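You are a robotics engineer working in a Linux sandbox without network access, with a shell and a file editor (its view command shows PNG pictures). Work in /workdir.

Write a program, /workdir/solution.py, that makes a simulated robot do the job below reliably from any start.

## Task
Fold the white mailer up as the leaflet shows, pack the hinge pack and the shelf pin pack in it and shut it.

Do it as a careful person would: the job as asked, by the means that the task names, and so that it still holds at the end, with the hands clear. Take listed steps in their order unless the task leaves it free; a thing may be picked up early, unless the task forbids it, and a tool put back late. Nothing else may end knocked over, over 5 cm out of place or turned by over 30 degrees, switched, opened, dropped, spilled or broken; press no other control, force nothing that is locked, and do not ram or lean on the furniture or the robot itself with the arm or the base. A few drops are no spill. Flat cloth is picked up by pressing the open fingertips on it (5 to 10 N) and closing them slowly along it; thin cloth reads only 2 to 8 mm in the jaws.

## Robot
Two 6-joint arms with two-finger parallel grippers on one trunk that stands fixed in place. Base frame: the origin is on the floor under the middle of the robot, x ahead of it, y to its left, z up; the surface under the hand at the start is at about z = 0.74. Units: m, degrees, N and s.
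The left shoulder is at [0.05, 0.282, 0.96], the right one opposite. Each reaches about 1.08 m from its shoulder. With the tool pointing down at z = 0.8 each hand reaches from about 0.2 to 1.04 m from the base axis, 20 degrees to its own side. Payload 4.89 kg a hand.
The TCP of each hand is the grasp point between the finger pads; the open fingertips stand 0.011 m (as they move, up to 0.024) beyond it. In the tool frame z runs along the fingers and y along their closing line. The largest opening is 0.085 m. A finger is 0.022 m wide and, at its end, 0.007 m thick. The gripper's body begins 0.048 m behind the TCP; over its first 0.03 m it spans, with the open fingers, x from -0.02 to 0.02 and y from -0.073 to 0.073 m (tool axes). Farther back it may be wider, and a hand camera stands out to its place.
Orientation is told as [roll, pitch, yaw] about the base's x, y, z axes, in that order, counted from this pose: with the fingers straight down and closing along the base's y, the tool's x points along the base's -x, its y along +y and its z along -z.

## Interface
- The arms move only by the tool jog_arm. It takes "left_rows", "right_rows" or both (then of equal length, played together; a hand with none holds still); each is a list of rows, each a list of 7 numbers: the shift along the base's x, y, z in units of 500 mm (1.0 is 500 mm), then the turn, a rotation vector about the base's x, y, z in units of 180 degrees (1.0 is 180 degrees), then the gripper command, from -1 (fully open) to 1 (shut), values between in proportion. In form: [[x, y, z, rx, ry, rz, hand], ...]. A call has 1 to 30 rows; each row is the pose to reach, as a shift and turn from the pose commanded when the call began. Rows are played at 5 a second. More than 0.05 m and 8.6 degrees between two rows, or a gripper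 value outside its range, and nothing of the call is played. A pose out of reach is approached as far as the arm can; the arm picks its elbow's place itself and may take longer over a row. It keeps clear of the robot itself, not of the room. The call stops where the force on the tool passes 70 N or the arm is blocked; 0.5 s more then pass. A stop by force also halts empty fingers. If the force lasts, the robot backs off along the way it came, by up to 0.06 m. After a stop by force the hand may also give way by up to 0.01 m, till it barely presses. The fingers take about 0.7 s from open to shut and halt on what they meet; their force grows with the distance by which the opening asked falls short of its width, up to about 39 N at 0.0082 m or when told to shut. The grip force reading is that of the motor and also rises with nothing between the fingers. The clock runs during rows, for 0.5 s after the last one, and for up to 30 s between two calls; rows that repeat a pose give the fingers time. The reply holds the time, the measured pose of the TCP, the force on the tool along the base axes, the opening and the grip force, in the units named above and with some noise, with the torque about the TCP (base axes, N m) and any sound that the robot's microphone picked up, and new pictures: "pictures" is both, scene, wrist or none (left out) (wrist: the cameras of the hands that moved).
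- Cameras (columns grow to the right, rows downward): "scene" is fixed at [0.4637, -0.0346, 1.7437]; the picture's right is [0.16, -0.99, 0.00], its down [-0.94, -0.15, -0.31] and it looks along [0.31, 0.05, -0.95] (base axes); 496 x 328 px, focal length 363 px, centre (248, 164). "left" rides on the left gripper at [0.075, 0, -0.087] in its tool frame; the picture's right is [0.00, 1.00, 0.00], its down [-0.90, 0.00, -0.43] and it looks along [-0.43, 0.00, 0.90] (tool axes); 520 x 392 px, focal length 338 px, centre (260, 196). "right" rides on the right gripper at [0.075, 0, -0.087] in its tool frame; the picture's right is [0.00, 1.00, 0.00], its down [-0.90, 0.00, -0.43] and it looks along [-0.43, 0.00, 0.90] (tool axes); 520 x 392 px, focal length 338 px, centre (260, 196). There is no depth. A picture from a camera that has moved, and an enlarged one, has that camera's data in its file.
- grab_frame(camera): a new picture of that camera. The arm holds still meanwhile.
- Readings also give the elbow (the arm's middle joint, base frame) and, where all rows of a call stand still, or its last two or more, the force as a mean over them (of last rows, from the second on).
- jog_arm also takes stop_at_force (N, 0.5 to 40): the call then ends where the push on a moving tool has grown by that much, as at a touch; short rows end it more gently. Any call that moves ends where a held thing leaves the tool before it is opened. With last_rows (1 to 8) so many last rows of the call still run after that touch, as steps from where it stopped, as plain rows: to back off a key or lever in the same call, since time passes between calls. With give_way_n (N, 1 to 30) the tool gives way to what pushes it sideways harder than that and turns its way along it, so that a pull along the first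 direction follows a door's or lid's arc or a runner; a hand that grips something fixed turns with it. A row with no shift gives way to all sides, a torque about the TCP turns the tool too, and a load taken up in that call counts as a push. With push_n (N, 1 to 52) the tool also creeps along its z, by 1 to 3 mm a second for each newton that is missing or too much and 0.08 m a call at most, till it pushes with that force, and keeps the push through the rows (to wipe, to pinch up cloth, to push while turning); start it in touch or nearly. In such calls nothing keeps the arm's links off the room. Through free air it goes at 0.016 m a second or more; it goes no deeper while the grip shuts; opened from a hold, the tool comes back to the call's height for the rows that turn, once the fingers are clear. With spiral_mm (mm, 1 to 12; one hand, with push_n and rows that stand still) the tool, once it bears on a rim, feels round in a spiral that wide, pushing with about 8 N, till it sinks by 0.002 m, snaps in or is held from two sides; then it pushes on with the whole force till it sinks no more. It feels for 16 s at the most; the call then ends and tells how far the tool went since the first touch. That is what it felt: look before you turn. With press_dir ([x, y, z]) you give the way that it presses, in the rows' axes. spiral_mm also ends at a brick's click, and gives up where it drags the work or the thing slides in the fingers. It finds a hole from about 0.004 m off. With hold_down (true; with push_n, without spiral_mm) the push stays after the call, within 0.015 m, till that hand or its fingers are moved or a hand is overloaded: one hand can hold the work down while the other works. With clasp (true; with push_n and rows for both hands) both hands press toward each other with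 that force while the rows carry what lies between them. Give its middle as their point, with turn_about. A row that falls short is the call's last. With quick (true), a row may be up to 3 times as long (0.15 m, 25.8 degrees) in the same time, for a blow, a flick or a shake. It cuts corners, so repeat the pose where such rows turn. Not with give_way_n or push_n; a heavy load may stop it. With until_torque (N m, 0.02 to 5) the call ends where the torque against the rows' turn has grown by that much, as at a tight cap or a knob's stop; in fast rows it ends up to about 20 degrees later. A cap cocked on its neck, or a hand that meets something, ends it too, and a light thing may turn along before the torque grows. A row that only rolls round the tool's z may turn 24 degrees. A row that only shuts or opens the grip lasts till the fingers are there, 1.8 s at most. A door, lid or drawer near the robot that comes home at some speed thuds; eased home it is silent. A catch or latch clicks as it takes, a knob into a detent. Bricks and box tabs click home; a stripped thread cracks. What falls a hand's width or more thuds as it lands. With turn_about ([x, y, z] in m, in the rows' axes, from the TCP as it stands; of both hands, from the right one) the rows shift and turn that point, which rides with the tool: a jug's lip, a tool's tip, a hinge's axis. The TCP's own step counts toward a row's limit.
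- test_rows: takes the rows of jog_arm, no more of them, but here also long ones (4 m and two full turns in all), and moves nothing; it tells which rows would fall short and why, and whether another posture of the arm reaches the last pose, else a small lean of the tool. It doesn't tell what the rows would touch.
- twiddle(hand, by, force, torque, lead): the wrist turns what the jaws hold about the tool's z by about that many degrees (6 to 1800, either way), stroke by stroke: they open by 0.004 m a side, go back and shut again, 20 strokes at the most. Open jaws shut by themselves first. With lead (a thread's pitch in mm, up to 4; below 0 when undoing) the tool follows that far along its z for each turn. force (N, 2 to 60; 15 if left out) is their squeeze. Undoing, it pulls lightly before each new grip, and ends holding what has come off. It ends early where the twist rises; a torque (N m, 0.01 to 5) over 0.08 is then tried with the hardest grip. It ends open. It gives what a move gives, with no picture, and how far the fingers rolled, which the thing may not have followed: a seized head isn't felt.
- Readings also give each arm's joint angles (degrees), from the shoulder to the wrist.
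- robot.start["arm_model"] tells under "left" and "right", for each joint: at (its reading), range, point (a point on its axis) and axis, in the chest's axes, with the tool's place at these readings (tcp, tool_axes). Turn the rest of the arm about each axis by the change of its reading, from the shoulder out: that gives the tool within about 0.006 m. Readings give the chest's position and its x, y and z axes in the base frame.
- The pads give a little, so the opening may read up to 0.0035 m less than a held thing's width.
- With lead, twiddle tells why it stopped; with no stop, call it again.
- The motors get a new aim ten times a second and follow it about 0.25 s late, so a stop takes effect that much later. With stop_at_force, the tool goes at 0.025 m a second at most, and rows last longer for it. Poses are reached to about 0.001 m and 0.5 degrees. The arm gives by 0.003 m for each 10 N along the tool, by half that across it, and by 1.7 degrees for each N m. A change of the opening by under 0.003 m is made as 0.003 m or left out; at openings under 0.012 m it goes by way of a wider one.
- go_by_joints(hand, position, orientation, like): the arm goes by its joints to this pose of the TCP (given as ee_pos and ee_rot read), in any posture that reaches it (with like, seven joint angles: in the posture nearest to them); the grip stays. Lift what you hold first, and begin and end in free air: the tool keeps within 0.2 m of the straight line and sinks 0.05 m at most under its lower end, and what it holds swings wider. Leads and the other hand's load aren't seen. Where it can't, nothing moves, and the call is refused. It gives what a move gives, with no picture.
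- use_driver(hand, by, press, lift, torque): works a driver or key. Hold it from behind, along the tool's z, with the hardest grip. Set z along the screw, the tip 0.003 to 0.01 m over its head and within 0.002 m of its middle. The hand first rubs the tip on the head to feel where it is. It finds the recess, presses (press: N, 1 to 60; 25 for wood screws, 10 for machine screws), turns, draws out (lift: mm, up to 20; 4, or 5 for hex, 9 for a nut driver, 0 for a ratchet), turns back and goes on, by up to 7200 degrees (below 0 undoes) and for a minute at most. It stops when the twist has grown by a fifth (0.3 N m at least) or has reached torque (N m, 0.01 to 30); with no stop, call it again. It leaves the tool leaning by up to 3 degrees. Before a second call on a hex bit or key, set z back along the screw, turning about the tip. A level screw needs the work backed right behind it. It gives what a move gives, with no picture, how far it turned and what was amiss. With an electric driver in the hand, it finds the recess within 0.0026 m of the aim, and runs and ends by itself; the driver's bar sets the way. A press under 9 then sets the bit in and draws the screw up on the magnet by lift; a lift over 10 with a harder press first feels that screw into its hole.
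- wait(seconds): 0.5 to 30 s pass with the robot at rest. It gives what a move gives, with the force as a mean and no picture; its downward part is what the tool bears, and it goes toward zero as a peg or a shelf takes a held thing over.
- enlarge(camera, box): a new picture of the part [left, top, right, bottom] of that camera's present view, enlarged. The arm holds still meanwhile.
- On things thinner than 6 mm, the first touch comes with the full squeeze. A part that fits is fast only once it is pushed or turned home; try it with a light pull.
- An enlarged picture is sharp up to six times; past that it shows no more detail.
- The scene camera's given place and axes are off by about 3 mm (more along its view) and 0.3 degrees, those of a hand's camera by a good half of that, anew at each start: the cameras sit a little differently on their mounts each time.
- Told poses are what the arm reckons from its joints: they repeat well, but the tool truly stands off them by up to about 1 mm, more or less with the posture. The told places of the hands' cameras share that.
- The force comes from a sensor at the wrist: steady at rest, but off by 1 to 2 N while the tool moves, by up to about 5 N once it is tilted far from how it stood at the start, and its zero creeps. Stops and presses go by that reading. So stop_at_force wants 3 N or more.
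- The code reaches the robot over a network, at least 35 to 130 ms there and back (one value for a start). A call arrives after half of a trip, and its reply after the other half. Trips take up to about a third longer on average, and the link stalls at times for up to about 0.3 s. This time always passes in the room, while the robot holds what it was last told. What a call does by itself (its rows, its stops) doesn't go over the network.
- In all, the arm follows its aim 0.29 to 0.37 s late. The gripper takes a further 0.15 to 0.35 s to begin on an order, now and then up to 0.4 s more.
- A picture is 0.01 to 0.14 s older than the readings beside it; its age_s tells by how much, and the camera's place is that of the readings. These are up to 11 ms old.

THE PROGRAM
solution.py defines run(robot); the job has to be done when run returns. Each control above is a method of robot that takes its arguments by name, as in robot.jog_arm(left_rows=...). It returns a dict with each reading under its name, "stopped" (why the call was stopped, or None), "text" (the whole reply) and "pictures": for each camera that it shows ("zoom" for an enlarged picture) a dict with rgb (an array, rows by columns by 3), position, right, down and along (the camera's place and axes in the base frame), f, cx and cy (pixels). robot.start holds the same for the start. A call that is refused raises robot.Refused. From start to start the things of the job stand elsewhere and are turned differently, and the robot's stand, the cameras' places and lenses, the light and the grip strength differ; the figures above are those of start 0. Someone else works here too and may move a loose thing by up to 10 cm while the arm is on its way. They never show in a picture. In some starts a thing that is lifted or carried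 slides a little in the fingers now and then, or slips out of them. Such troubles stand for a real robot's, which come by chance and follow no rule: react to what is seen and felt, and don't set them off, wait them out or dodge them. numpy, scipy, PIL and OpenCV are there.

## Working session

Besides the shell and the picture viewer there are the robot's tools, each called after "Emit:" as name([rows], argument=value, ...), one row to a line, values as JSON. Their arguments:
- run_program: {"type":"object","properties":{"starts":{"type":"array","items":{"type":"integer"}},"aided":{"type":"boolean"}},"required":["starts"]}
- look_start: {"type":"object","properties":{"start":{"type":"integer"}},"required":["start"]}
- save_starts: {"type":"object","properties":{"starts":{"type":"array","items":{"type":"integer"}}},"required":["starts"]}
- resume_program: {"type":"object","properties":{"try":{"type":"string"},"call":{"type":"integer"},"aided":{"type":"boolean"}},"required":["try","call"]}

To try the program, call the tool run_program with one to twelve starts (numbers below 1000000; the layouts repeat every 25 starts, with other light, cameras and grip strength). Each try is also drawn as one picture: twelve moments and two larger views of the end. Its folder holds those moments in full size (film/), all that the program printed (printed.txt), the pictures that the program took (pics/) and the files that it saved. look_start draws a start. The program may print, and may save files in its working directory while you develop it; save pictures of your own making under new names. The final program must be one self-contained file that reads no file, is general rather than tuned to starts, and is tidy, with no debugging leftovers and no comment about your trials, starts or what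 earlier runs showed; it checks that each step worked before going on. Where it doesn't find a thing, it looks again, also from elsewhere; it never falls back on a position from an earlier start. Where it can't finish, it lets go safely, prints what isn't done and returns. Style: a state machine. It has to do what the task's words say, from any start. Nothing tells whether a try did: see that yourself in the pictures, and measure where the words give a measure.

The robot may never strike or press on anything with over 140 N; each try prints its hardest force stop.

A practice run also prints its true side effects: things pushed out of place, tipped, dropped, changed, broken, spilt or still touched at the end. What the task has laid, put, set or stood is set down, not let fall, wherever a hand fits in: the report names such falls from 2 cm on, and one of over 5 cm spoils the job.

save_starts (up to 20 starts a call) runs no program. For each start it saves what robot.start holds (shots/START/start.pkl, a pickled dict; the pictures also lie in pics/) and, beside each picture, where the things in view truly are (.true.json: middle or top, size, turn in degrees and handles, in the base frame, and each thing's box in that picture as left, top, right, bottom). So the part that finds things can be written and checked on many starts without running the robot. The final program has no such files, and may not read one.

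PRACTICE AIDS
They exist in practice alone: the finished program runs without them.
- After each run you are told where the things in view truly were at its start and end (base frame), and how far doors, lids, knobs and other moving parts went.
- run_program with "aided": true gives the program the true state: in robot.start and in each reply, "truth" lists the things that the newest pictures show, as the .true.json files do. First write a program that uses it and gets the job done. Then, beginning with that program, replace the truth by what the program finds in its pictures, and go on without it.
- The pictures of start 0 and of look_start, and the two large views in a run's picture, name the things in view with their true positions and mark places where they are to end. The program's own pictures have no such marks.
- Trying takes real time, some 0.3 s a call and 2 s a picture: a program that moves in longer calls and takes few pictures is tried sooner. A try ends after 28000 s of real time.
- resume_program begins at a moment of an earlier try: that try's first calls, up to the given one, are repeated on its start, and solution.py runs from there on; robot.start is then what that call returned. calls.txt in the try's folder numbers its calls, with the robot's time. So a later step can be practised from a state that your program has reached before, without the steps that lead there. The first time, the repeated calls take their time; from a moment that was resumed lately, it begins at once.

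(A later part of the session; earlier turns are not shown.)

Emit:
run_program(starts=[13], aided=true)

```text
start 13: the program ran to its end; ended at 0 s after 6 calls; force stops 0; side effects: none; picture: runs/003_start13/film.png
truly, at the start (base frame, m): white mailer middle [0.737, 0.029, 0.741], turned -81.0 degrees; hinge pack middle [0.849, 0.255, 0.749], turned 135.0 degrees; white mailer inside top [0.741, 0.03, 0.743], turned -81.0 degrees; shelf pin pack middle [0.965, -0.186, 0.749], turned 160.0 degrees
truly, at the end (base frame, m): white mailer middle [0.737, 0.029, 0.741], turned -81.0 degrees; hinge pack middle [0.849, 0.255, 0.749], turned 135.0 degrees; white mailer inside top [0.741, 0.03, 0.743], turned -81.0 degrees; shelf pin pack middle [0.965, -0.186, 0.749], turned 160.0 degrees
{'name': 'white mailer', 'centre': [0.737, 0.029, 0.741], 'size': [0.196, 0.103, 0.003], 'yaw': -81.0, 'tilt': 0, 'foot_top_z': [0.74, 0.743]}
{'name': 'hinge pack', 'centre': [0.849, 0.255, 0.749], 'size': [0.07, 0.04, 0.018], 'yaw': 135.0, 'tilt': 0, 'foot_top_z': [0.74, 0.758]}
{'name': 'white mailer inside', 'top': [0.741, 0.03, 0.743], 'size': [0.152, 0.076], 'yaw': -81.0}
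{'name': 'shelf pin pack', 'centre': [0.965, -0.186, 0.749], 'size': [0.06, 0.036, 0.018], 'yaw': 160.0, 'tilt': 0, 'foot_top_z': [0.74, 0.758]}
['Refused', '__class__', '__delattr__', '__dict__', '__dir__', '__doc__', '__eq__', '__firstlineno__', '__format__', '__ge__', '__getattr__', '__getattribute__', '__getstate__', '__gt__', '__hash__', '__init__', '__init_subclass__', '__le__', '__lt__', '__module__', '__ne__', '__new__', '__reduce__', '__reduce_ex__', '__repr__', '__setattr__', '__sizeof__', '__static_attributes__', '__str__', '__subclasshook__', '__weakref__', '_answer', '_n', 'start']
2.34 times; it has an f, cx and cy of its own
{'position': array([0.4163, 0.119 , 2.0238]), 'right': array([-0.1815, -0.9834,  0.    ]), 'down': array([-0.934 ,  0.1724, -0.3129]), 'along': array([ 0.3077, -0.0568, -0.9498]), 'f': 1055.7, 'cx': 219.9, 'cy': 138.2, 'age_s': 0.087} (328, 496, 3)
{'name': 'white mailer', 'centre': [0.737, 0.029, 0.741], 'size': [0.196, 0.103, 0.003], 'yaw': -81.0, 'tilt': 0, 'foot_top_z': [0.74, 0.743]}
{'name': 'hinge pack', 'centre': [0.849, 0.255, 0.749], 'size': [0.07, 0.04, 0.018], 'yaw': 135.0, 'tilt': 0, 'foot_top_z': [0.74, 0.758]}
{'name': 'white mailer inside', 'top': [0.741, 0.03, 0.743], 'size': [0.152, 0.076], 'yaw': -81.0}
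{'name': 'shelf pin pack', 'centre': [0.965, -0.186, 0.749], 'size': [0.06, 0.036, 0.018], 'yaw': 160.0, 'tilt': 0, 'foot_top_z': [0.74, 0.758]}
```

```bash
cd /workdir; ls -R runs/003_start13 | head -50; cat runs/003_start13/calls.txt; python3 -c "
from PIL import Image
import glob
fs=sorted(glob.glob('runs/003_start13/pics/*zoom*.png'))
print(fs)
M=Image.new('RGB',(496*4,328*4))
for i,f in enumerate(fs[1:5]): M.paste(Image.open(f).resize((992,656),Image.LANCZOS),((i%2)*992,(i//2)*656))
M.save('pics/leaf.png')
"; cat runs/003_start13/printed.txt | head -5
```

```text
runs/003_start13:
calls.txt
film
film.png
pics
printed.txt
solution.py

runs/003_start13/film:
00_0s.png
01_0s.png
02_0s.png
03_0s.png
04_0s.png
05_0s.png
06_0s.png
07_0s.png
08_0s.png
09_0s.png
10_0s.png
11_0s.png

runs/003_start13/pics:
000_left.json
000_left.png
000_right.json
000_right.png
000_scene.json
000_scene.png
001_zoom.json
001_zoom.png
002_zoom.json
002_zoom.png
003_zoom.json
003_zoom.png
004_zoom.json
004_zoom.png
005_zoom.json
005_zoom.png
006_zoom.json
006_zoom.png
1 0.0 s enlarge
2 0.1 s enlarge
3 0.1 s enlarge
4 0.2 s enlarge
5 0.2 s enlarge
6 0.3 s enlarge
['runs/003_start13/pics/001_zoom.png', 'runs/003_start13/pics/002_zoom.png', 'runs/003_start13/pics/003_zoom.png', 'runs/003_start13/pics/004_zoom.png', 'runs/003_start13/pics/005_zoom.png', 'runs/003_start13/pics/006_zoom.png']
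{'name': 'white mailer', 'centre': [0.737, 0.029, 0.741], 'size': [0.196, 0.103, 0.003], 'yaw': -81.0, 'tilt': 0, 'foot_top_z': [0.74, 0.743]}
{'name': 'hinge pack', 'centre': [0.849, 0.255, 0.749], 'size': [0.07, 0.04, 0.018], 'yaw': 135.0, 'tilt': 0, 'foot_top_z': [0.74, 0.758]}
{'name': 'white mailer inside', 'top': [0.741, 0.03, 0.743], 'size': [0.152, 0.076], 'yaw': -81.0}
{'name': 'shelf pin pack', 'centre': [0.965, -0.186, 0.749], 'size': [0.06, 0.036, 0.018], 'yaw': 160.0, 'tilt': 0, 'foot_top_z': [0.74, 0.758]}
['Refused', '__class__', '__delattr__', '__dict__', '__dir__', '__doc__', '__eq__', '__firstlineno__', '__format__', '__ge__', '__getattr__', '__getattribute__', '__getstate__', '__gt__', '__hash__', '__init__', '__init_subclass__', '__le__', '__lt__', '__module__', '__ne__', '__new__', '__reduce__', '__reduce_ex__', '__repr__', '__setattr__', '__sizeof__', '__static_attributes__', '__str__', '__subclasshook__', '__weakref__', '_answer', '_n', 'start']
```

View /workdir/pics/leaf.png

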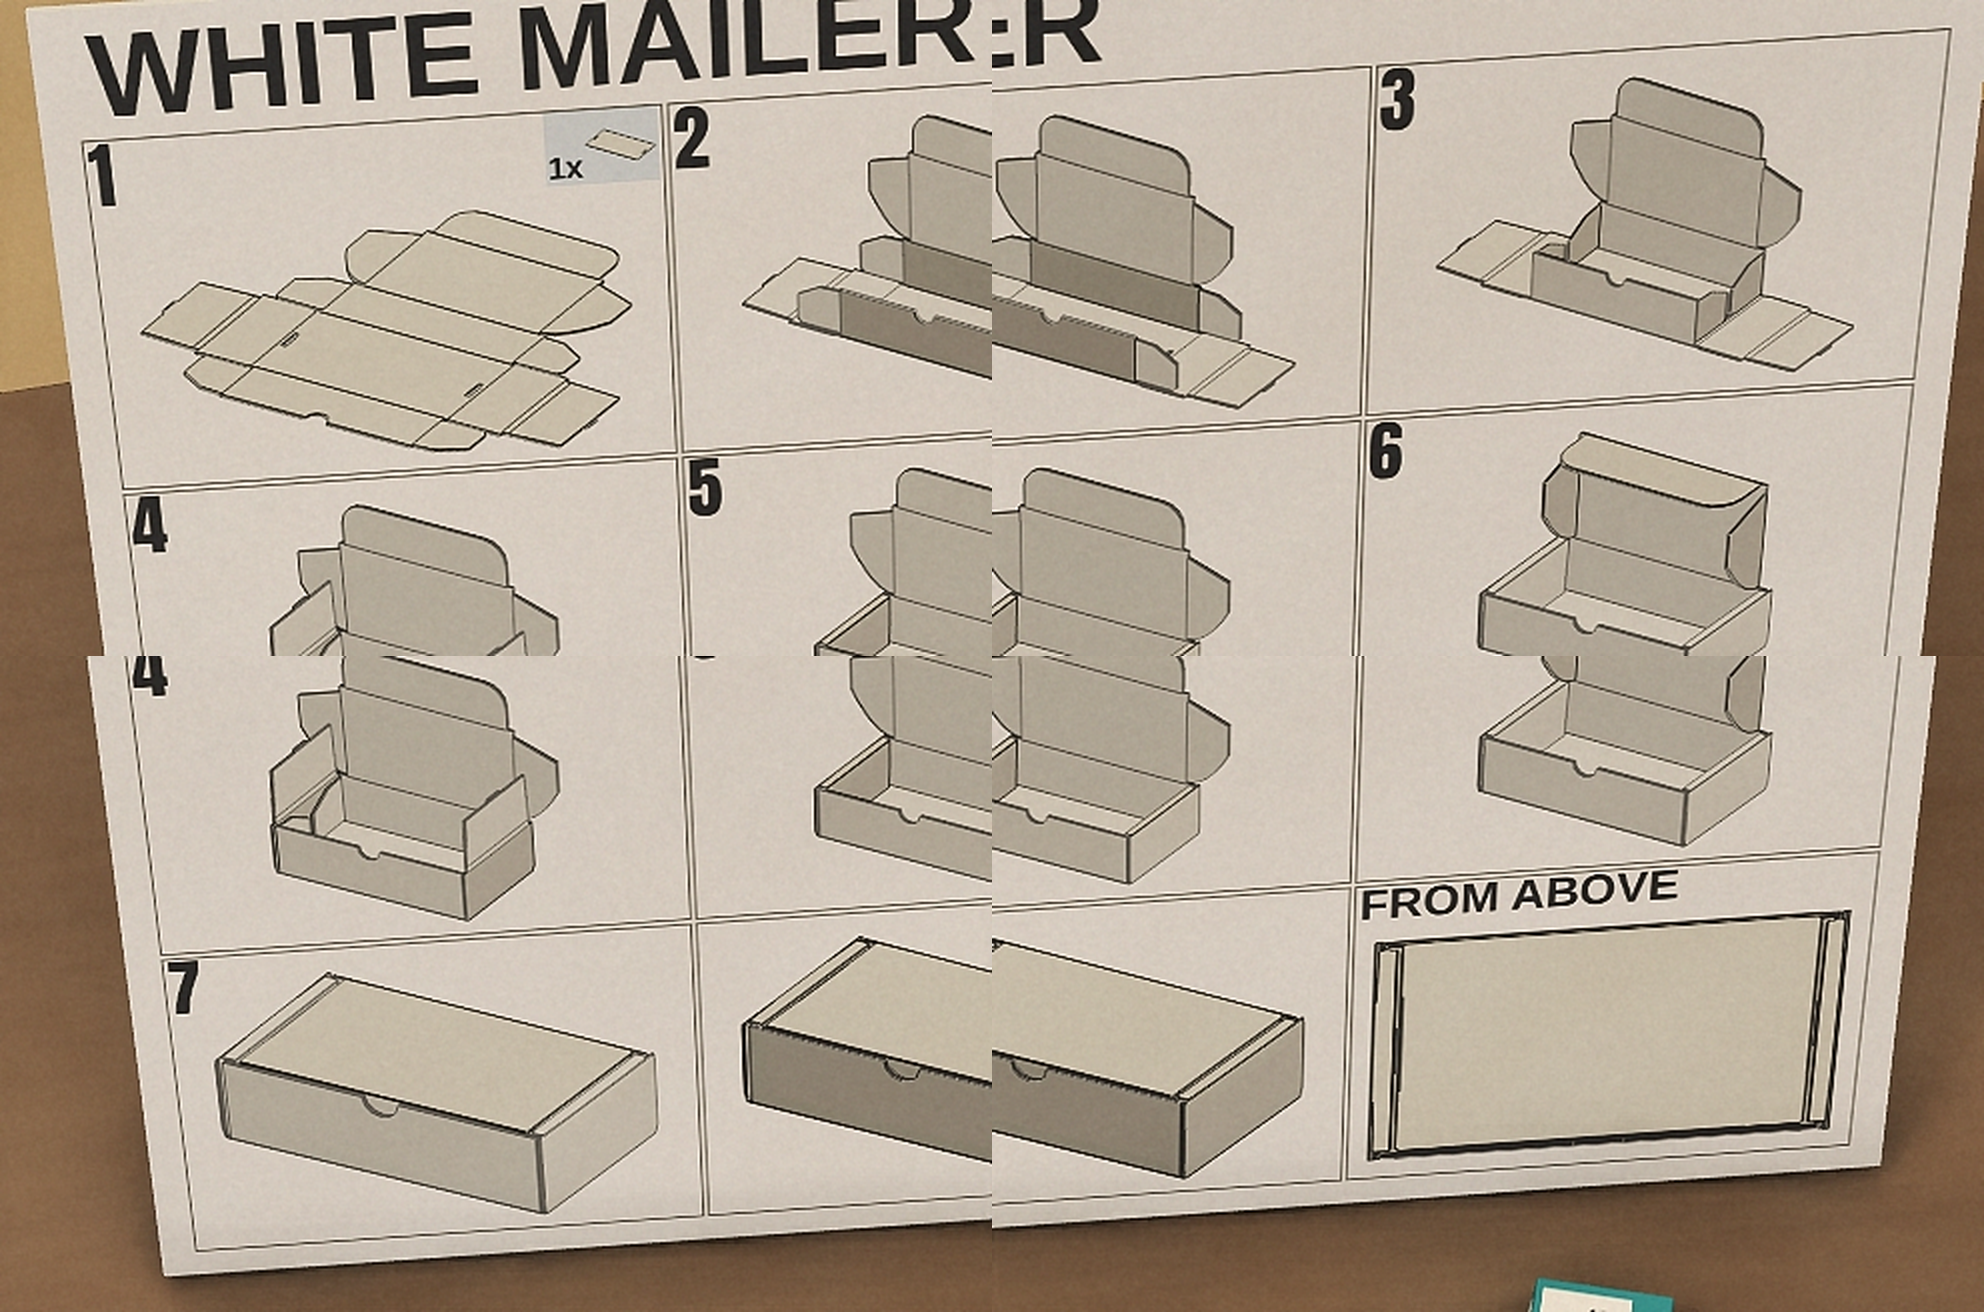

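```bash
cd /workdir; cat > geo.py <<'E'
import json,pickle,numpy as np,collections
acc=collections.defaultdict(lambda: collections.defaultdict(list))
for i in range(25):
    th={}
    for c in ('scene','left','right'):
        for t in json.load(open(f'shots/{i}/pics/000_{c}.true.json'))['things']: th[t['name']]=t
    m=th['white mailer']; a=np.radians(m['yaw'])
    # refine the yaw from the pivots
    p={k:np.array(t['pivot']) for k,t in th.items() if 'pivot' in t}
    d=[]
    for k in p:
        if 'left' in k and k.replace('left','right') in p: d.append(p[k.replace('left','right')]-p[k])
    if d:
        d=np.sum(d,0); a=np.arctan2(d[1],d[0])
    R=np.array([[np.cos(a),-np.sin(a),0],[np.sin(a),np.cos(a),0],[0,0,1]])
    c=np.array(m['centre']); c[2]=0.74
    print(i,m['yaw'],np.degrees(a).round(2),len(th),end=' ; ')
    for k,t in th.items():
        if 'mailer' not in k: continue
        for f in ('centre','pivot','top'):
            if f in t: acc[k][f].append(R.T@(np.array(t[f])-c))
        if 'handles' in t: acc[k]['handle'].append(R.T@(np.array(t['handles'][0])-c))
        if 'axis' in t: acc[k]['axis'].append(R.T@np.array(t['axis'])/1000); acc[k]['so']=[np.array(t['shut_open'])/1000]
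print()
for k in sorted(acc):
    print(k,len(acc[k]['centre']),{f:(np.mean(v,0)*1000).round(1).tolist() for f,v in acc[k].items() if len(v)})
E
python3 geo.py; cat runs/003_start13/pics/006_zoom.json
```

```text
0 -127.0 -126.78 16 ; 1 -76.0 -76.25 16 ; 2 -150.0 -150.0 13 ; 3 -136.0 -136.28 12 ; 4 148.0 147.63 16 ; 5 -121.0 -121.01 16 ; 6 -156.0 -156.41 15 ; 7 -89.0 -89.26 16 ; 8 -68.0 -68.38 16 ; 9 79.0 78.91 16 ; 10 155.0 154.55 16 ; 11 118.0 117.92 16 ; 12 96.0 96.27 13 ; 13 -81.0 -81.0 4 ; 14 116.0 116.27 14 ; 15 -68.0 -67.72 16 ; 16 -160.0 -160.22 15 ; 17 -101.0 -100.95 12 ; 18 -103.0 -103.0 16 ; 19 87.0 87.0 12 ; 20 -66.0 -66.04 16 ; 21 134.0 133.89 16 ; 22 -125.0 -124.67 16 ; 23 30.0 29.67 16 ; 24 164.0 163.71 16 ; 
white mailer 25 {'centre': [0.0, 0.0, 1.0]}
white mailer back wall 17 {'centre': [-0.0, 78.1, 1.0], 'pivot': [-0.0, 51.4, 1.0], 'axis': [1.0, -0.0, 0.0], 'so': [90.0, 0.0]}
white mailer front wall 19 {'centre': [-0.0, -77.8, 1.0], 'pivot': [-0.0, -51.5, 1.0], 'axis': [-1.0, 0.0, 0.0], 'so': [90.0, 0.0]}
white mailer inside 0 {'top': [-0.0, 3.9, 3.0]}
white mailer left back ear 17 {'centre': [-117.3, 76.5, 1.0], 'pivot': [-94.9, 78.6, 1.0], 'handle': [-134.3, 72.7, 1.0], 'axis': [0.0, 1.0, 0.0], 'so': [90.0, 0.0]}
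white mailer left front ear 16 {'centre': [-117.4, -76.6, 1.0], 'pivot': [-94.9, -78.7, 1.0], 'handle': [-134.5, -72.7, 1.0], 'axis': [0.0, 1.0, 0.0], 'so': [90.0, 0.0]}
white mailer left inner wall 15 {'centre': [-183.9, 0.2, 1.0], 'pivot': [-158.2, 0.2, 1.0], 'handle': [-202.4, 0.1, 1.0], 'axis': [0.0, 1.0, 0.0], 'so': [90.0, 0.0]}
white mailer left lid wing 14 {'centre': [-106.1, 155.2, 1.0], 'pivot': [-87.1, 152.7, 1.0], 'handle': [-123.1, 166.0, 1.0], 'axis': [0.0, 1.0, 0.0], 'so': [90.0, 0.0]}
white mailer left outer wall 17 {'centre': [-125.1, 0.2, 1.0], 'pivot': [-98.5, 0.1, 1.0], 'axis': [0.0, 1.0, 0.0], 'so': [90.0, 0.0]}
white mailer left wall top 16 {'centre': [-154.9, 0.1, 1.0], 'pivot': [-151.4, 0.0, 1.0], 'axis': [0.0, 1.0, 0.0], 'so': [90.0, 0.0]}
white mailer lid 13 {'centre': [0.0, 154.4, 1.0], 'pivot': [0.0, 104.3, 1.0], 'axis': [1.0, -0.0, 0.0], 'so': [90.0, 0.0]}
white mailer right back ear 17 {'centre': [117.3, 76.6, 1.0], 'pivot': [94.9, 78.7, 1.0], 'handle': [134.6, 72.7, 1.0], 'axis': [-0.0, -1.0, 0.0], 'so': [90.0, 0.0]}
white mailer right front ear 19 {'centre': [117.1, -76.7, 1.0], 'pivot': [94.9, -78.8, 1.0], 'handle': [134.4, -72.8, 1.0], 'axis': [-0.0, -1.0, 0.0], 'so': [90.0, 0.0]}
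white mailer right inner wall 19 {'centre': [183.7, -0.1, 1.0], 'pivot': [158.0, -0.1, 1.0], 'handle': [202.0, -0.1, 1.0], 'axis': [-0.0, -1.0, 0.0], 'so': [90.0, 0.0]}
white mailer right lid wing 17 {'centre': [106.2, 155.0, 1.0], 'pivot': [87.1, 152.8, 1.0], 'handle': [123.1, 165.8, 1.0], 'axis': [-0.0, -1.0, 0.0], 'so': [90.0, 0.0]}
white mailer right outer wall 18 {'centre': [125.0, 0.1, 1.0], 'pivot': [98.3, -0.0, 1.0], 'axis': [-0.0, -1.0, 0.0], 'so': [90.0, 0.0]}
white mailer right wall top 19 {'centre': [154.9, -0.1, 1.0], 'pivot': [151.3, -0.0, 1.0], 'axis': [-0.0, -1.0, 0.0], 'so': [90.0, 0.0]}
white mailer tuck flap 13 {'centre': [-0.0, 227.1, 1.0], 'pivot': [-0.1, 204.1, 1.0], 'handle': [-0.0, 242.3, 1.0], 'axis': [1.0, -0.0, 0.0], 'so': [90.0, 0.0]}
{"position": [0.4163, 0.119, 2.0238], "right": [-0.1815, -0.9834, 0.0], "down": [-0.934, 0.1724, -0.3129], "along": [0.3077, -0.0568, -0.9498], "f": 1055.7, "cx": 219.9, "cy": 138.2, "age_s": 0.087}
```

View /workdir/runs/003_start13/film.png

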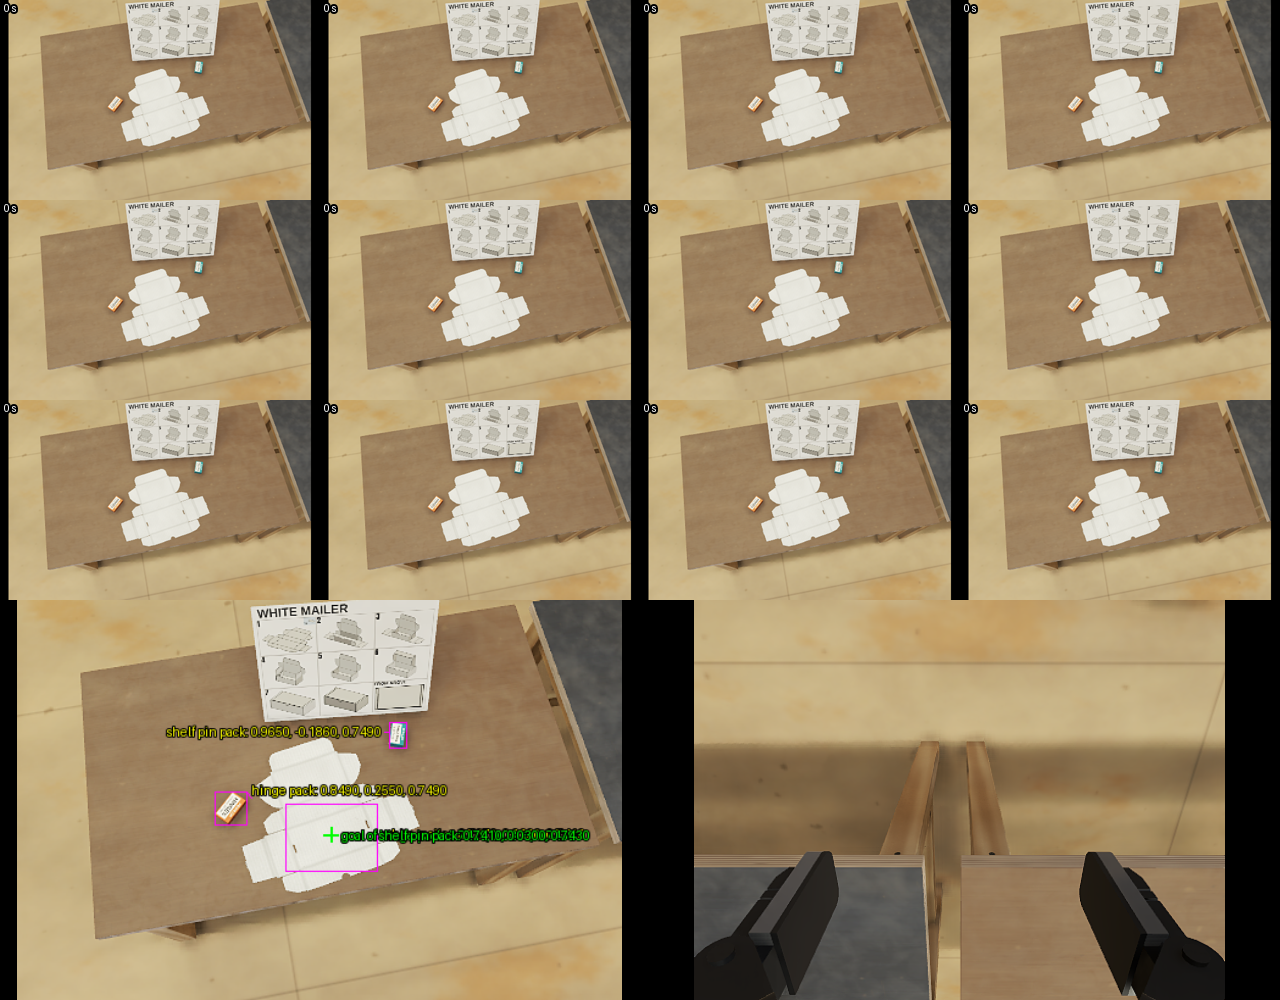

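```bash
cd /workdir; which gcc g++ cc clang; cat > solution.py <<'E'
import json, numpy as np
def run(robot):
    for x in (175,245,315):
        for y in (105,150,195):
            robot.enlarge(camera='scene', box=[x,y,x+82,y+54])
E
```

```text
which: no gcc in (/usr/local/sbin:/usr/local/bin:/usr/sbin:/usr/bin:/sbin:/bin)
which: no g++ in (/usr/local/sbin:/usr/local/bin:/usr/sbin:/usr/bin:/sbin:/bin)
which: no cc in (/usr/local/sbin:/usr/local/bin:/usr/sbin:/usr/bin:/sbin:/bin)
which: no clang in (/usr/local/sbin:/usr/local/bin:/usr/sbin:/usr/bin:/sbin:/bin)
```

Emit:
run_program(starts=[13], aided=true)

```text
start 13: the program ran to its end; ended at 0 s after 9 calls; force stops 0; side effects: none; picture: runs/004_start13/film.png
truly, at the start (base frame, m): white mailer middle [0.737, 0.029, 0.741], turned -81.0 degrees; hinge pack middle [0.849, 0.255, 0.749], turned 135.0 degrees; white mailer inside top [0.741, 0.03, 0.743], turned -81.0 degrees; shelf pin pack middle [0.965, -0.186, 0.749], turned 160.0 degrees
truly, at the end (base frame, m): white mailer middle [0.737, 0.029, 0.741], turned -81.0 degrees; hinge pack middle [0.849, 0.255, 0.749], turned 135.0 degrees; white mailer inside top [0.741, 0.03, 0.743], turned -81.0 degrees; shelf pin pack middle [0.965, -0.186, 0.749], turned 160.0 degrees
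```

```bash
cd /workdir; cat > rect.py <<'E'
import json,glob,numpy as np,cv2
S=4 # px per mm
u=np.arange(-230*S,230*S)/S/1000; v=np.arange(270*S,-125*S,-1)/S/1000
U,V=np.meshgrid(u,v); a=np.radians(-81.0)
X=0.737+U*np.cos(a)-V*np.sin(a); Y=0.029+U*np.sin(a)+V*np.cos(a); P=np.stack([X,Y,np.full_like(X,0.743)],-1)
acc=np.zeros(P.shape); n=np.zeros(U.shape)
for f in sorted(glob.glob('runs/004_start13/pics/*zoom.png')):
    c=json.load(open(f[:-3]+'json')); im=cv2.imread(f)
    d=P-c['position']; z=d@c['along']; x=c['cx']+c['f']*(d@c['right'])/z-.5; y=c['cy']+c['f']*(d@c['down'])/z-.5
    w=((x>0)&(x<im.shape[1]-1)&(y>0)&(y<im.shape[0]-1))*1.
    acc+=cv2.remap(im,x.astype('f4'),y.astype('f4'),cv2.INTER_CUBIC)*w[...,None]; n+=w
out=(acc/np.maximum(n,1)[...,None]).astype('u1')
cv2.imwrite('pics/blank.png',out)
E
python3 rect.py
```

```text
(no output)
```

View /workdir/pics/blank.png

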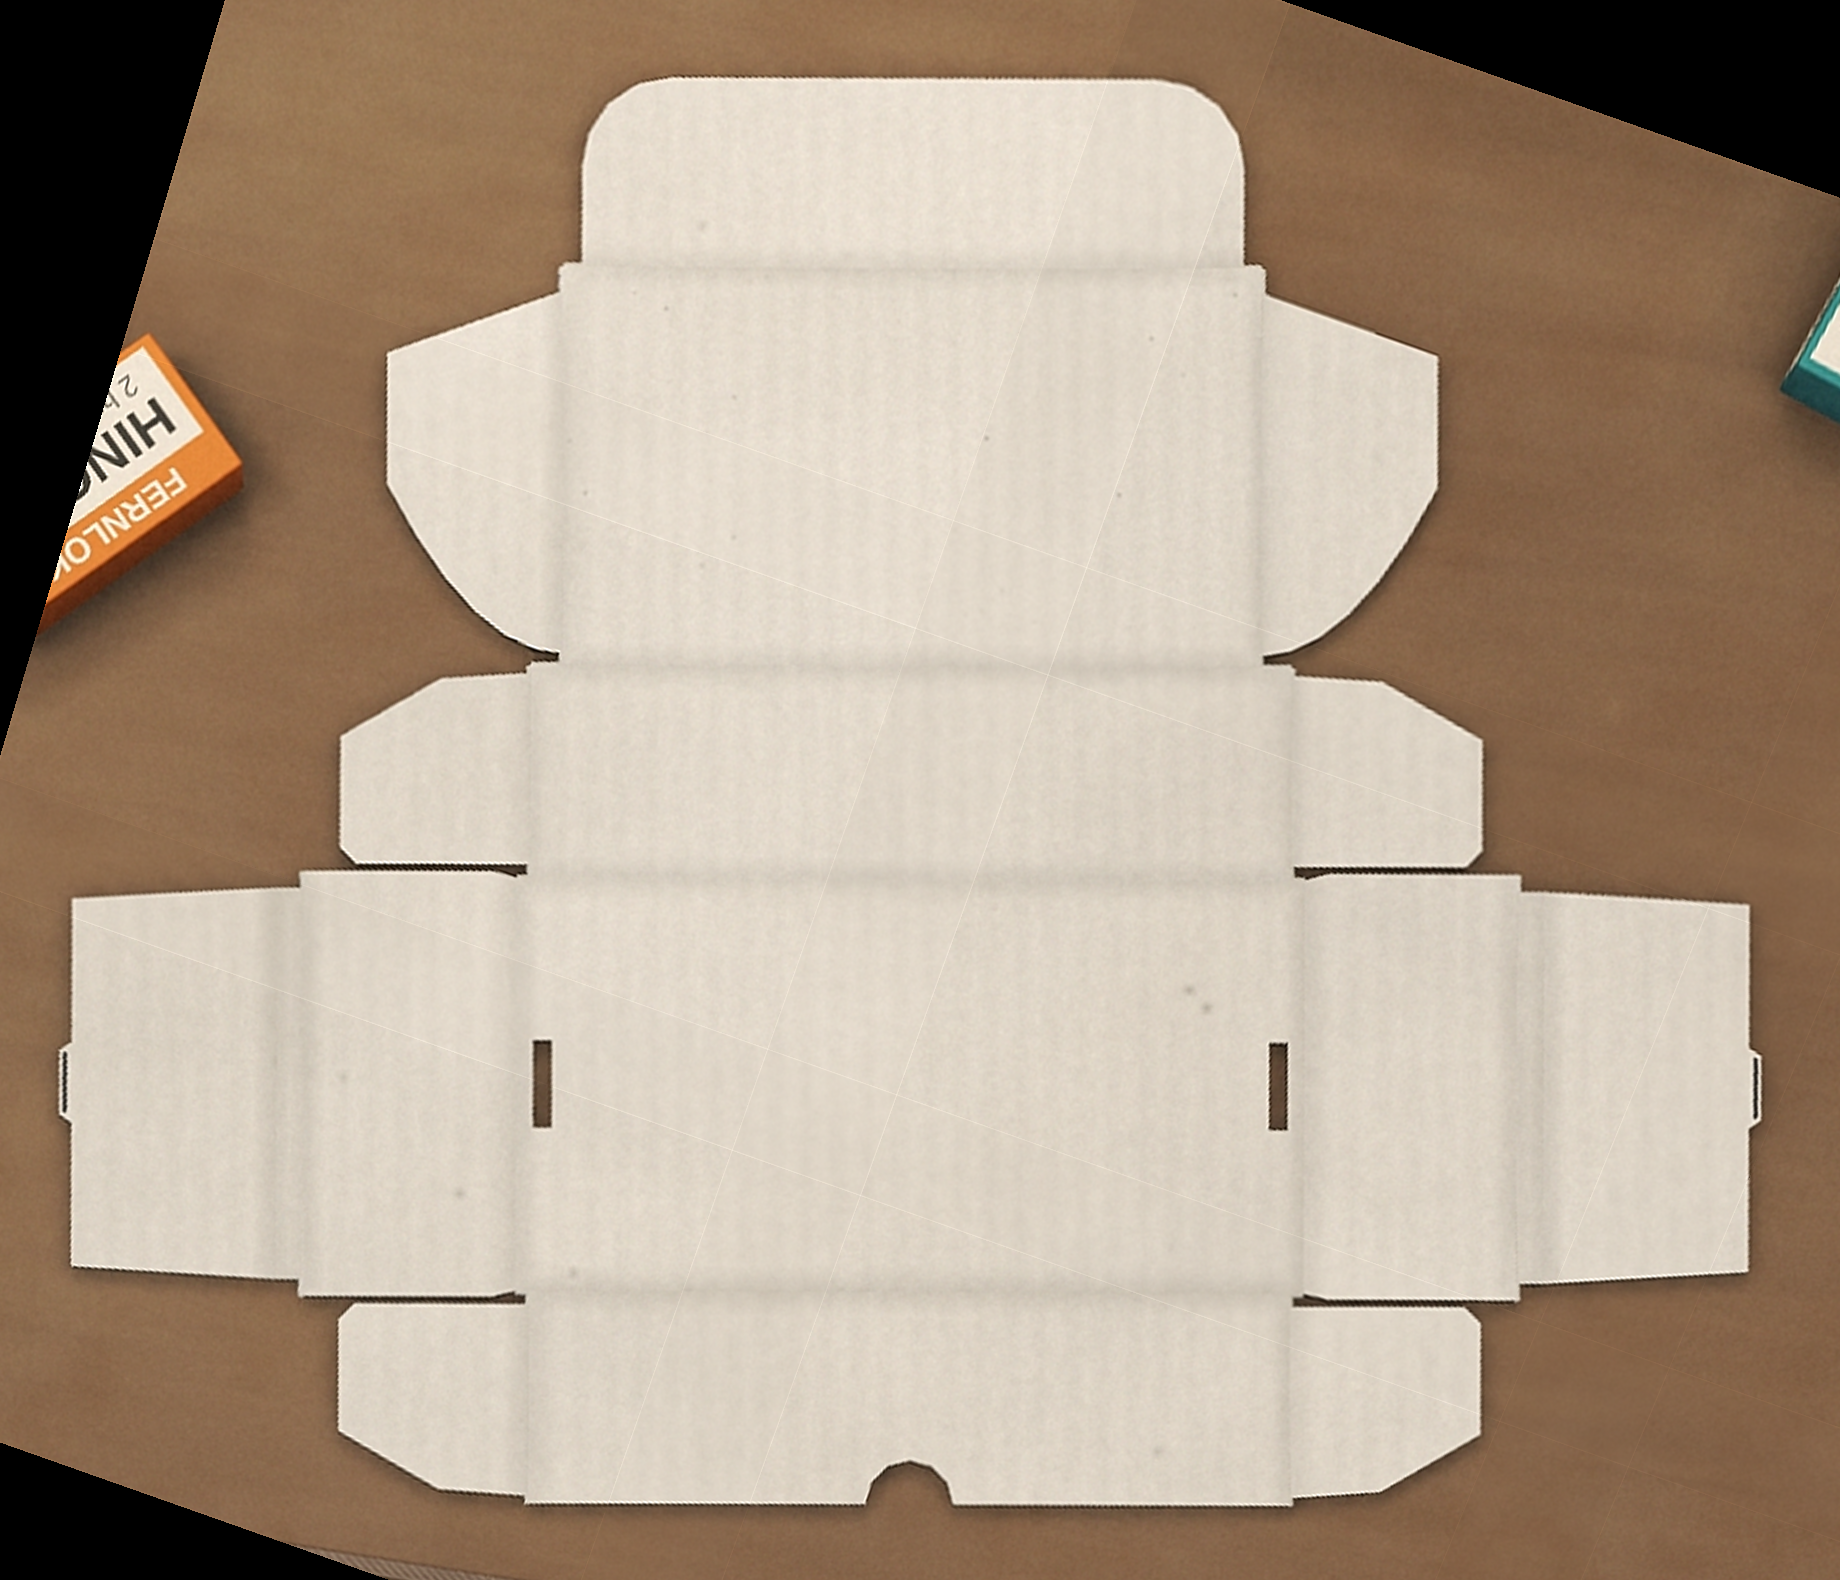

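```bash
mkdir -p /workdir/dev; cd /workdir; cat > dev/lib.py <<'E'
import numpy as np
from scipy.spatial.transform import Rotation as Rot
np.set_printoptions(precision=1, suppress=True, linewidth=200)
R0 = np.diag([-1.0, 1.0, -1.0])
HANDS = ('left', 'right')
def V(*a): return np.array(a, float)
def unit(v): v=np.asarray(v,float); return v/np.linalg.norm(v)
def rot(axis, deg): return Rot.from_rotvec(unit(axis)*np.radians(deg)).as_matrix()
def RX(d): return rot((1,0,0),d)
def RY(d): return rot((0,1,0),d)
def RZ(d): return rot((0,0,1),d)
def tipd(w):
    s = w/114.3-0.087
    return 24.0-57.15*(0.9962-np.sqrt(1-s*s))*13/13.8
def tool(z, y):
    z=unit(z); y=np.asarray(y,float); y=unit(y-z*(y@z)); return np.column_stack([np.cross(y,z),y,z])

class Bot:
    """mm everywhere."""
    def __init__(s, robot):
        s.r=robot; s.last=robot.start; s.truth={}; s.n=0
        s.note(robot.start)
        s.cmd={}
        for h in HANDS:
            p,R=s.meas(h); s.cmd[h]=[p,R,s.last[h+'_gripper_width']*1000]
            if s.last[h+'_finger_force']>10 or s.cmd[h][2]<2: s.cmd[h][2]=0
        s.F=np.eye(3); s.o=np.zeros(3)
    def note(s,r):
        if 'left_ee_pos' in r: s.last=r
        for t in r.get('truth',[]): s.truth[t['name'].replace('white mailer','').strip()]=t
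        s.seen=[t['name'].replace('white mailer','').strip() for t in r.get('truth',[])]
    def call(s,name,**k):
        r=getattr(s.r,name)(**k); s.n+=1; s.note(r); return r
    def meas(s,h):
        return V(*s.last[h+'_ee_pos'])*1000, Rot.from_euler('xyz',s.last[h+'_ee_rot'],degrees=True).as_matrix()@R0
    def sync(s,h):
        s.cmd[h][:2]=s.meas(h)
    def frame(s):
        t=s.truth['']; a=t['yaw']; 
        s.o=V(*t['centre'])*1000; s.o[2]=740; s.F=RZ(a)
    def tip(s,h):
        p,R=s.meas(h); return s.F.T@(p+R[:,2]*tipd(s.last[h+'_gripper_width']*1000)-s.o)
    def cur(s,h):
        p,R,w=s.cmd[h]; return s.F.T@(p+R[:,2]*tipd(w)-s.o), s.F.T@R, w
    def force(s,h): return s.F.T@V(*s.last[h+'_contact_force'])
    def rows(s,h,way,speed,rs=40):
        """way: list of (tip, R, w[, speed]) in the work frame; None keeps."""
        p,R,w=s.cur(h); out=[]
        for e in way:
            e=list(e)+[None]*(4-len(e))
            p1=p if e[0] is None else V(*e[0]); R1=R if e[1] is None else e[1]; w1=w if e[2] is None else e[2]; sp=e[3] or speed
            rv=Rot.from_matrix(R1@R.T).as_rotvec()
            n=max(1,int(np.ceil(max((np.linalg.norm(p1-p)+np.linalg.norm(rv)*24)/(sp/5),np.degrees(np.linalg.norm(rv))/(rs/5),abs(w1-w)/25)-1e-6)))
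            for i in range(1,n+1):
                t=i/n; Ri=s.F@Rot.from_rotvec(rv*t).as_matrix()@R; wi=w+(w1-w)*t
                out.append((s.o+s.F@(p+(p1-p)*t)-Ri[:,2]*tipd(wi),Ri,wi))
            p,R,w=p1,R1,w1
        return out
    def enc(s,h,rows):
        p,R,_=s.cmd[h]
        return [[*map(float,(q-p)/500),*map(float,Rot.from_matrix(Q@R.T).as_rotvec()/np.pi),float(np.clip(1-2*w/85,-1,1))] for q,Q,w in rows]
    def go(s,left=None,right=None,speed=200,rs=40,**k):
        rr={h:s.rows(h,w,speed,rs) for h,w in (('left',left),('right',right)) if w}
        n=max(map(len,rr.values()))
        for h in rr: rr[h]+= [rr[h][-1]]*(n-len(rr[h]))
        i=0
        while i<n:
            j=min(n,i+30)
            for h in rr:
                while j>i+1 and max(Rot.from_matrix(x[1]@s.cmd[h][1].T).magnitude() for x in rr[h][i:j])>2.9: j-=1
            kk=dict(k)
            if j<n: kk.pop('pictures',None)
            r=s.call('jog_arm',**{h+'_rows':s.enc(h,rr[h][i:j]) for h in rr},**kk)
            for h in rr: s.cmd[h]=list(rr[h][j-1])
            if r['stopped']:
                if 'stop_at_force' not in k: print('STOP',s.n,r['stopped'])
                for h in rr: s.sync(h)
                return r
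            if 'push_n' in k:
                for h in rr: s.sync(h)
            i=j
        return r
    def one(s,h,way,**k): return s.go(**{h:way},**k)
    def ang(s):
        short=lambda n:''.join(x[0] for x in n.split()) if n!='lid' else 'lid'
        t=s.truth['']
        return ' '.join(f"{short(n)}={s.truth[n]['now']:.0f}" for n in sorted(s.seen) if 'now' in s.truth[n] and abs(s.truth[n]['now'])>0.4)+f" @{s.F.T@(V(*t['centre'])*1000-s.o)} yaw {t['yaw']} tilt {t['tilt']} n={len(s.seen)}"
    def say(s,tag=''):
        print(f"[{s.n}] {tag}",*[f"{h[0]}:{s.tip(h)} F{s.force(h)} w{s.last[h+'_gripper_width']*1000:.1f}" for h in HANDS],'|',s.ang())
E
cat > mk.sh <<'E'
#!/bin/bash
cd /workdir; cat dev/lib.py dev/$1.py > solution.py; python3 -m py_compile solution.py
E
chmod +x mk.sh
cat > dev/e1.py <<'E'
def run(robot):
    b=Bot(robot); b.frame()
    D=V(0,0,-1)
    Rd=tool(D,(-1,0,0))
    b.go(left=[((-200,0,250),Rd,85)],right=[((190,-120,250),Rd,85)])
    b.say('start')
    for w in (85,60,40,20,0):
        b.one('right',[((190,-110,10),Rd,w),(None,),(None,),(None,)])
        b.say('above')
        r=b.one('right',[((190,-110,-10),Rd,w)],speed=10,stop_at_force=4)
        b.say(f'touch {w}')
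        if w==85: print(r['text'])
        r=b.call('wait',seconds=0.5); b.say('wait')
    b.one('right',[((150,-50,100),tool(D,(0,1,0)),0)])
    Rl=tool((1,0,-0.8),(0,1,0))
    print(Rl)
    if Rl[2,0]<0: Rl=tool((1,0,-0.8),(0,-1,0))
    b.one('left',[((-60,-50,120),tool(D,(0,1,0)),85),((-60,-50,60),RY(-60)@tool(D,(0,1,0)),85)],pictures='both')
    b.say('look')
    b.one('right',[((150,-50,100),tool(D,(0,1,0)),85)])
    b.call('grab_frame',camera='left')
    b.one('right',[((150,-50,100),Rd,0)])
    b.call('grab_frame',camera='left')
    print(b.last['text'])
E
./mk.sh e1
```

```text
(no output)
```

Emit:
run_program(starts=[13], aided=true)

```text
start 13: the program ran to its end; ended at 40 s after 22 calls; force stops 0; side effects: none; picture: runs/005_start13/film.png
truly, at the start (base frame, m): white mailer middle [0.737, 0.029, 0.741], turned -81.0 degrees; hinge pack middle [0.849, 0.255, 0.749], turned 135.0 degrees; white mailer inside top [0.741, 0.03, 0.743], turned -81.0 degrees; shelf pin pack middle [0.965, -0.186, 0.749], turned 160.0 degrees
truly, at the end (base frame, m): white mailer middle [0.737, 0.029, 0.741], turned -81.0 degrees; hinge pack middle [0.849, 0.255, 0.749], turned 135.0 degrees; white mailer inside top [0.741, 0.03, 0.743], turned -81.0 degrees; shelf pin pack middle [0.965, -0.186, 0.749], turned 160.0 degrees; white mailer left front ear middle [0.644, 0.133, 0.741], turned to -0.0 degrees (shut 90.0, open 0.0); white mailer front wall middle [0.66, 0.017, 0.741], turned to 0.0 degrees (shut 90.0, open 0.0); white mailer left outer wall middle [0.718, 0.152, 0.741], turned to -0.0 degrees (shut 90.0, open 0.0); white mailer right front ear middle [0.679, -0.099, 0.741], turned to -0.0 degrees (shut 90.0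, open 0.0); white mailer right wall top middle [0.761, -0.124, 0.741], turned to -0.0 degrees (shut 90.0, open 0.0); white mailer right outer wall middle [0.756, -0.095, 0.741], turned to -0.0 degrees (shut 90.0, open 0.0); white mailer right inner wall middle [0.765, -0.153, 0.741], turned to 0.0 degrees (shut 90.0, open 0.0); white mailer left inner wall middle [0.709, 0.211, 0.741], turned to 0.0 degrees (shut 90.0, open 0.0); white mailer left back ear middle [0.795, 0.156, 0.741], turned to 0.0 degrees (shut 90.0, open 0.0); white mailer back wall middle [0.814, 0.041, 0.741], turned to -0.0 degrees (shut 90.0, open 0.0); white mailer right back ear middle [0.831, -0.075, 0.741], turned to 0.0 degrees (shut 90.0, open 0.0); white mailer left lid wing middle [0.874, 0.157, 0.741], turned to 0.0 degrees (shut 90.0, open 0.0)
truly, parts that move: white mailer left inner wall turns from 90 (shut) to 0 (open) degrees: 0 at the start, 0 to 0 on the way, 0 at the end; white mailer left wall top turns from 90 (shut) to 0 (open) degrees: -0 at the start, -0 to -0 on the way, -0 at the end; white mailer left outer wall turns from 90 (shut) to 0 (open) degrees: -0 at the start, -0 to -0 on the way, -0 at the end; white mailer right front ear turns from 90 (shut) to 0 (open) degrees: -0 at the start, -0 to -0 on the way, -0 at the end; white mailer left front ear turns from 90 (shut) to 0 (open) degrees: -0 at the start, -0 to -0 on the way, -0 at the end; white mailer left back ear turns from 90 (shut) to 0 (open) degrees: 0 at the start, 0 to 0 on the way, 0 at the end; white mailer right inner wall turns from 90 (shut) to 0 (open) degrees: 0 at the start, 0 to 0 on the way, 0 at the end; white mailer right wall top turns from 90 (shut) to 0 (open) degrees: -0 at the start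, -0 to -0 on the way, -0 at the end
0.1  0.  -0.2] w85.2 r:[ 190.  -109.8    0.7] F[-0.2 -0.3  0.9] w60.4 |  @[0. 0. 1.] yaw -81.0 tilt 0 n=16
[7] wait l:[-199.3    0.1  249.8] F[ 0.1 -0.2  0.1] w85.2 r:[ 190.  -109.8    0.7] F[-0.3 -0.2  0.6] w60.4 |  @[0. 0. 1.] yaw -81.0 tilt 0 n=16
[8] above l:[-199.3    0.2  249.8] F[-0.1  0.1 -0.1] w85.2 r:[ 190.1 -110.     9.9] F[ 0.3  0.1 -0.3] w40.4 |  @[0. 0. 1.] yaw -81.0 tilt 0 n=16
[9] touch 40 l:[-199.3    0.2  249.8] F[ 0.2 -0.   0. ] w85.2 r:[ 190.  -109.6    0.5] F[0.3 0.6 1. ] w40.4 |  @[0. 0. 1.] yaw -81.0 tilt 0 n=16
[10] wait l:[-199.3    0.2  249.8] F[ 0.1 -0.  -0.2] w85.2 r:[ 190.  -109.6    0.5] F[0.  0.8 0.3] w40.4 |  @[0. 0. 1.] yaw -81.0 tilt 0 n=16
[11] above l:[-199.3    0.2  249.8] F[ 0.1 -0.   0. ] w85.2 r:[ 190.1 -110.2   10.4] F[ 0.   0.  -0.6] w20.4 |  @[0. 0. 1.] yaw -81.0 tilt 0 n=16
[12] touch 20 l:[-199.3    0.1  249.8] F[0.2 0.1 0. ] w85.2 r:[ 190.1 -110.2    0.6] F[0.  0.  0.7] w20.4 |  @[0. 0. 1.] yaw -81.0 tilt 0 n=16
[13] wait l:[-199.3    0.1  249.8] F[ 0.1 -0.2 -0.1] w85.2 r:[ 190.1 -110.1    0.6] F[-0.1 -0.2  0.3] w20.4 |  @[0. 0. 1.] yaw -81.0 tilt 0 n=16
[14] above l:[-199.3    0.1  249.8] F[ 0.   0.1 -0.2] w85.2 r:[ 190.  -110.2    9.8] F[0.2 0.2 0.1] w0.0 |  @[0. 0. 1.] yaw -81.0 tilt 0 n=16
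[15] touch 0 l:[-199.3    0.2  249.8] F[0.1 0.1 0. ] w85.2 r:[ 190.  -110.3    0.4] F[-0.3  1.   0.8] w0.0 |  @[0. 0. 1.] yaw -81.0 tilt 0 n=16
[16] wait l:[-199.3    0.2  249.8] F[ 0.2 -0.  -0.1] w85.2 r:[ 190.1 -110.4    0.4] F[-0.1  0.7  0.5] w0.0 |  @[0. 0. 1.] yaw -81.0 tilt 0 n=16
[[-0.6  0.   0.8]
 [ 0.   1.   0. ]
 [-0.8  0.  -0.6]]
[18] look l:[-59.4 -50.5  59.7] F[-0.9 -0.2  0.8] w85.2 r:[150.5 -49.8 100. ] F[-0.6  0.4  0.3] w0.0 |  @[0. 0. 1.] yaw -81.0 tilt 0 n=16
clock: 39.6
left_ee_pos: [0.6764, 0.0892, 0.805]
left_ee_rot: [0.5, -60.2, -81.8]
left_contact_force: [-0.4, 0.8, 0.8]
left_torque: [0.05, 0.01, 0.06]
left_gripper_width: 0.0852
left_finger_force: 0.1
left_joint angles: [-1.0, 46.5, 0.0, 106.7, 166.4, 30.7, -75.0]
left_elbow: [0.368, 0.4189, 1.2531]
right_ee_pos: [0.7111, -0.1274, 0.8642]
right_ee_rot: [0.1, -0.2, 8.9]
right_contact_force: [-0.6, -0.4, -0.6]
right_torque: [0.05, -0.09, -0.01]
right_gripper_width: 0.0
right_finger_force: 24.1
right_joint angles: [13.3, 37.4, 0.0, 81.8, 119.4, 89.9, 4.5]
right_elbow: [0.31, -0.354, 1.297]
right joints allow a turn about the tool's z of: [170.0, -180.0]
chest position: [-0.0, 0.0001, 0.96]
chest axes: [[1.0, 0.0, 0.0], [0.0, 1.0, 0.0], [0.0, 0.0, 1.0]]
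```

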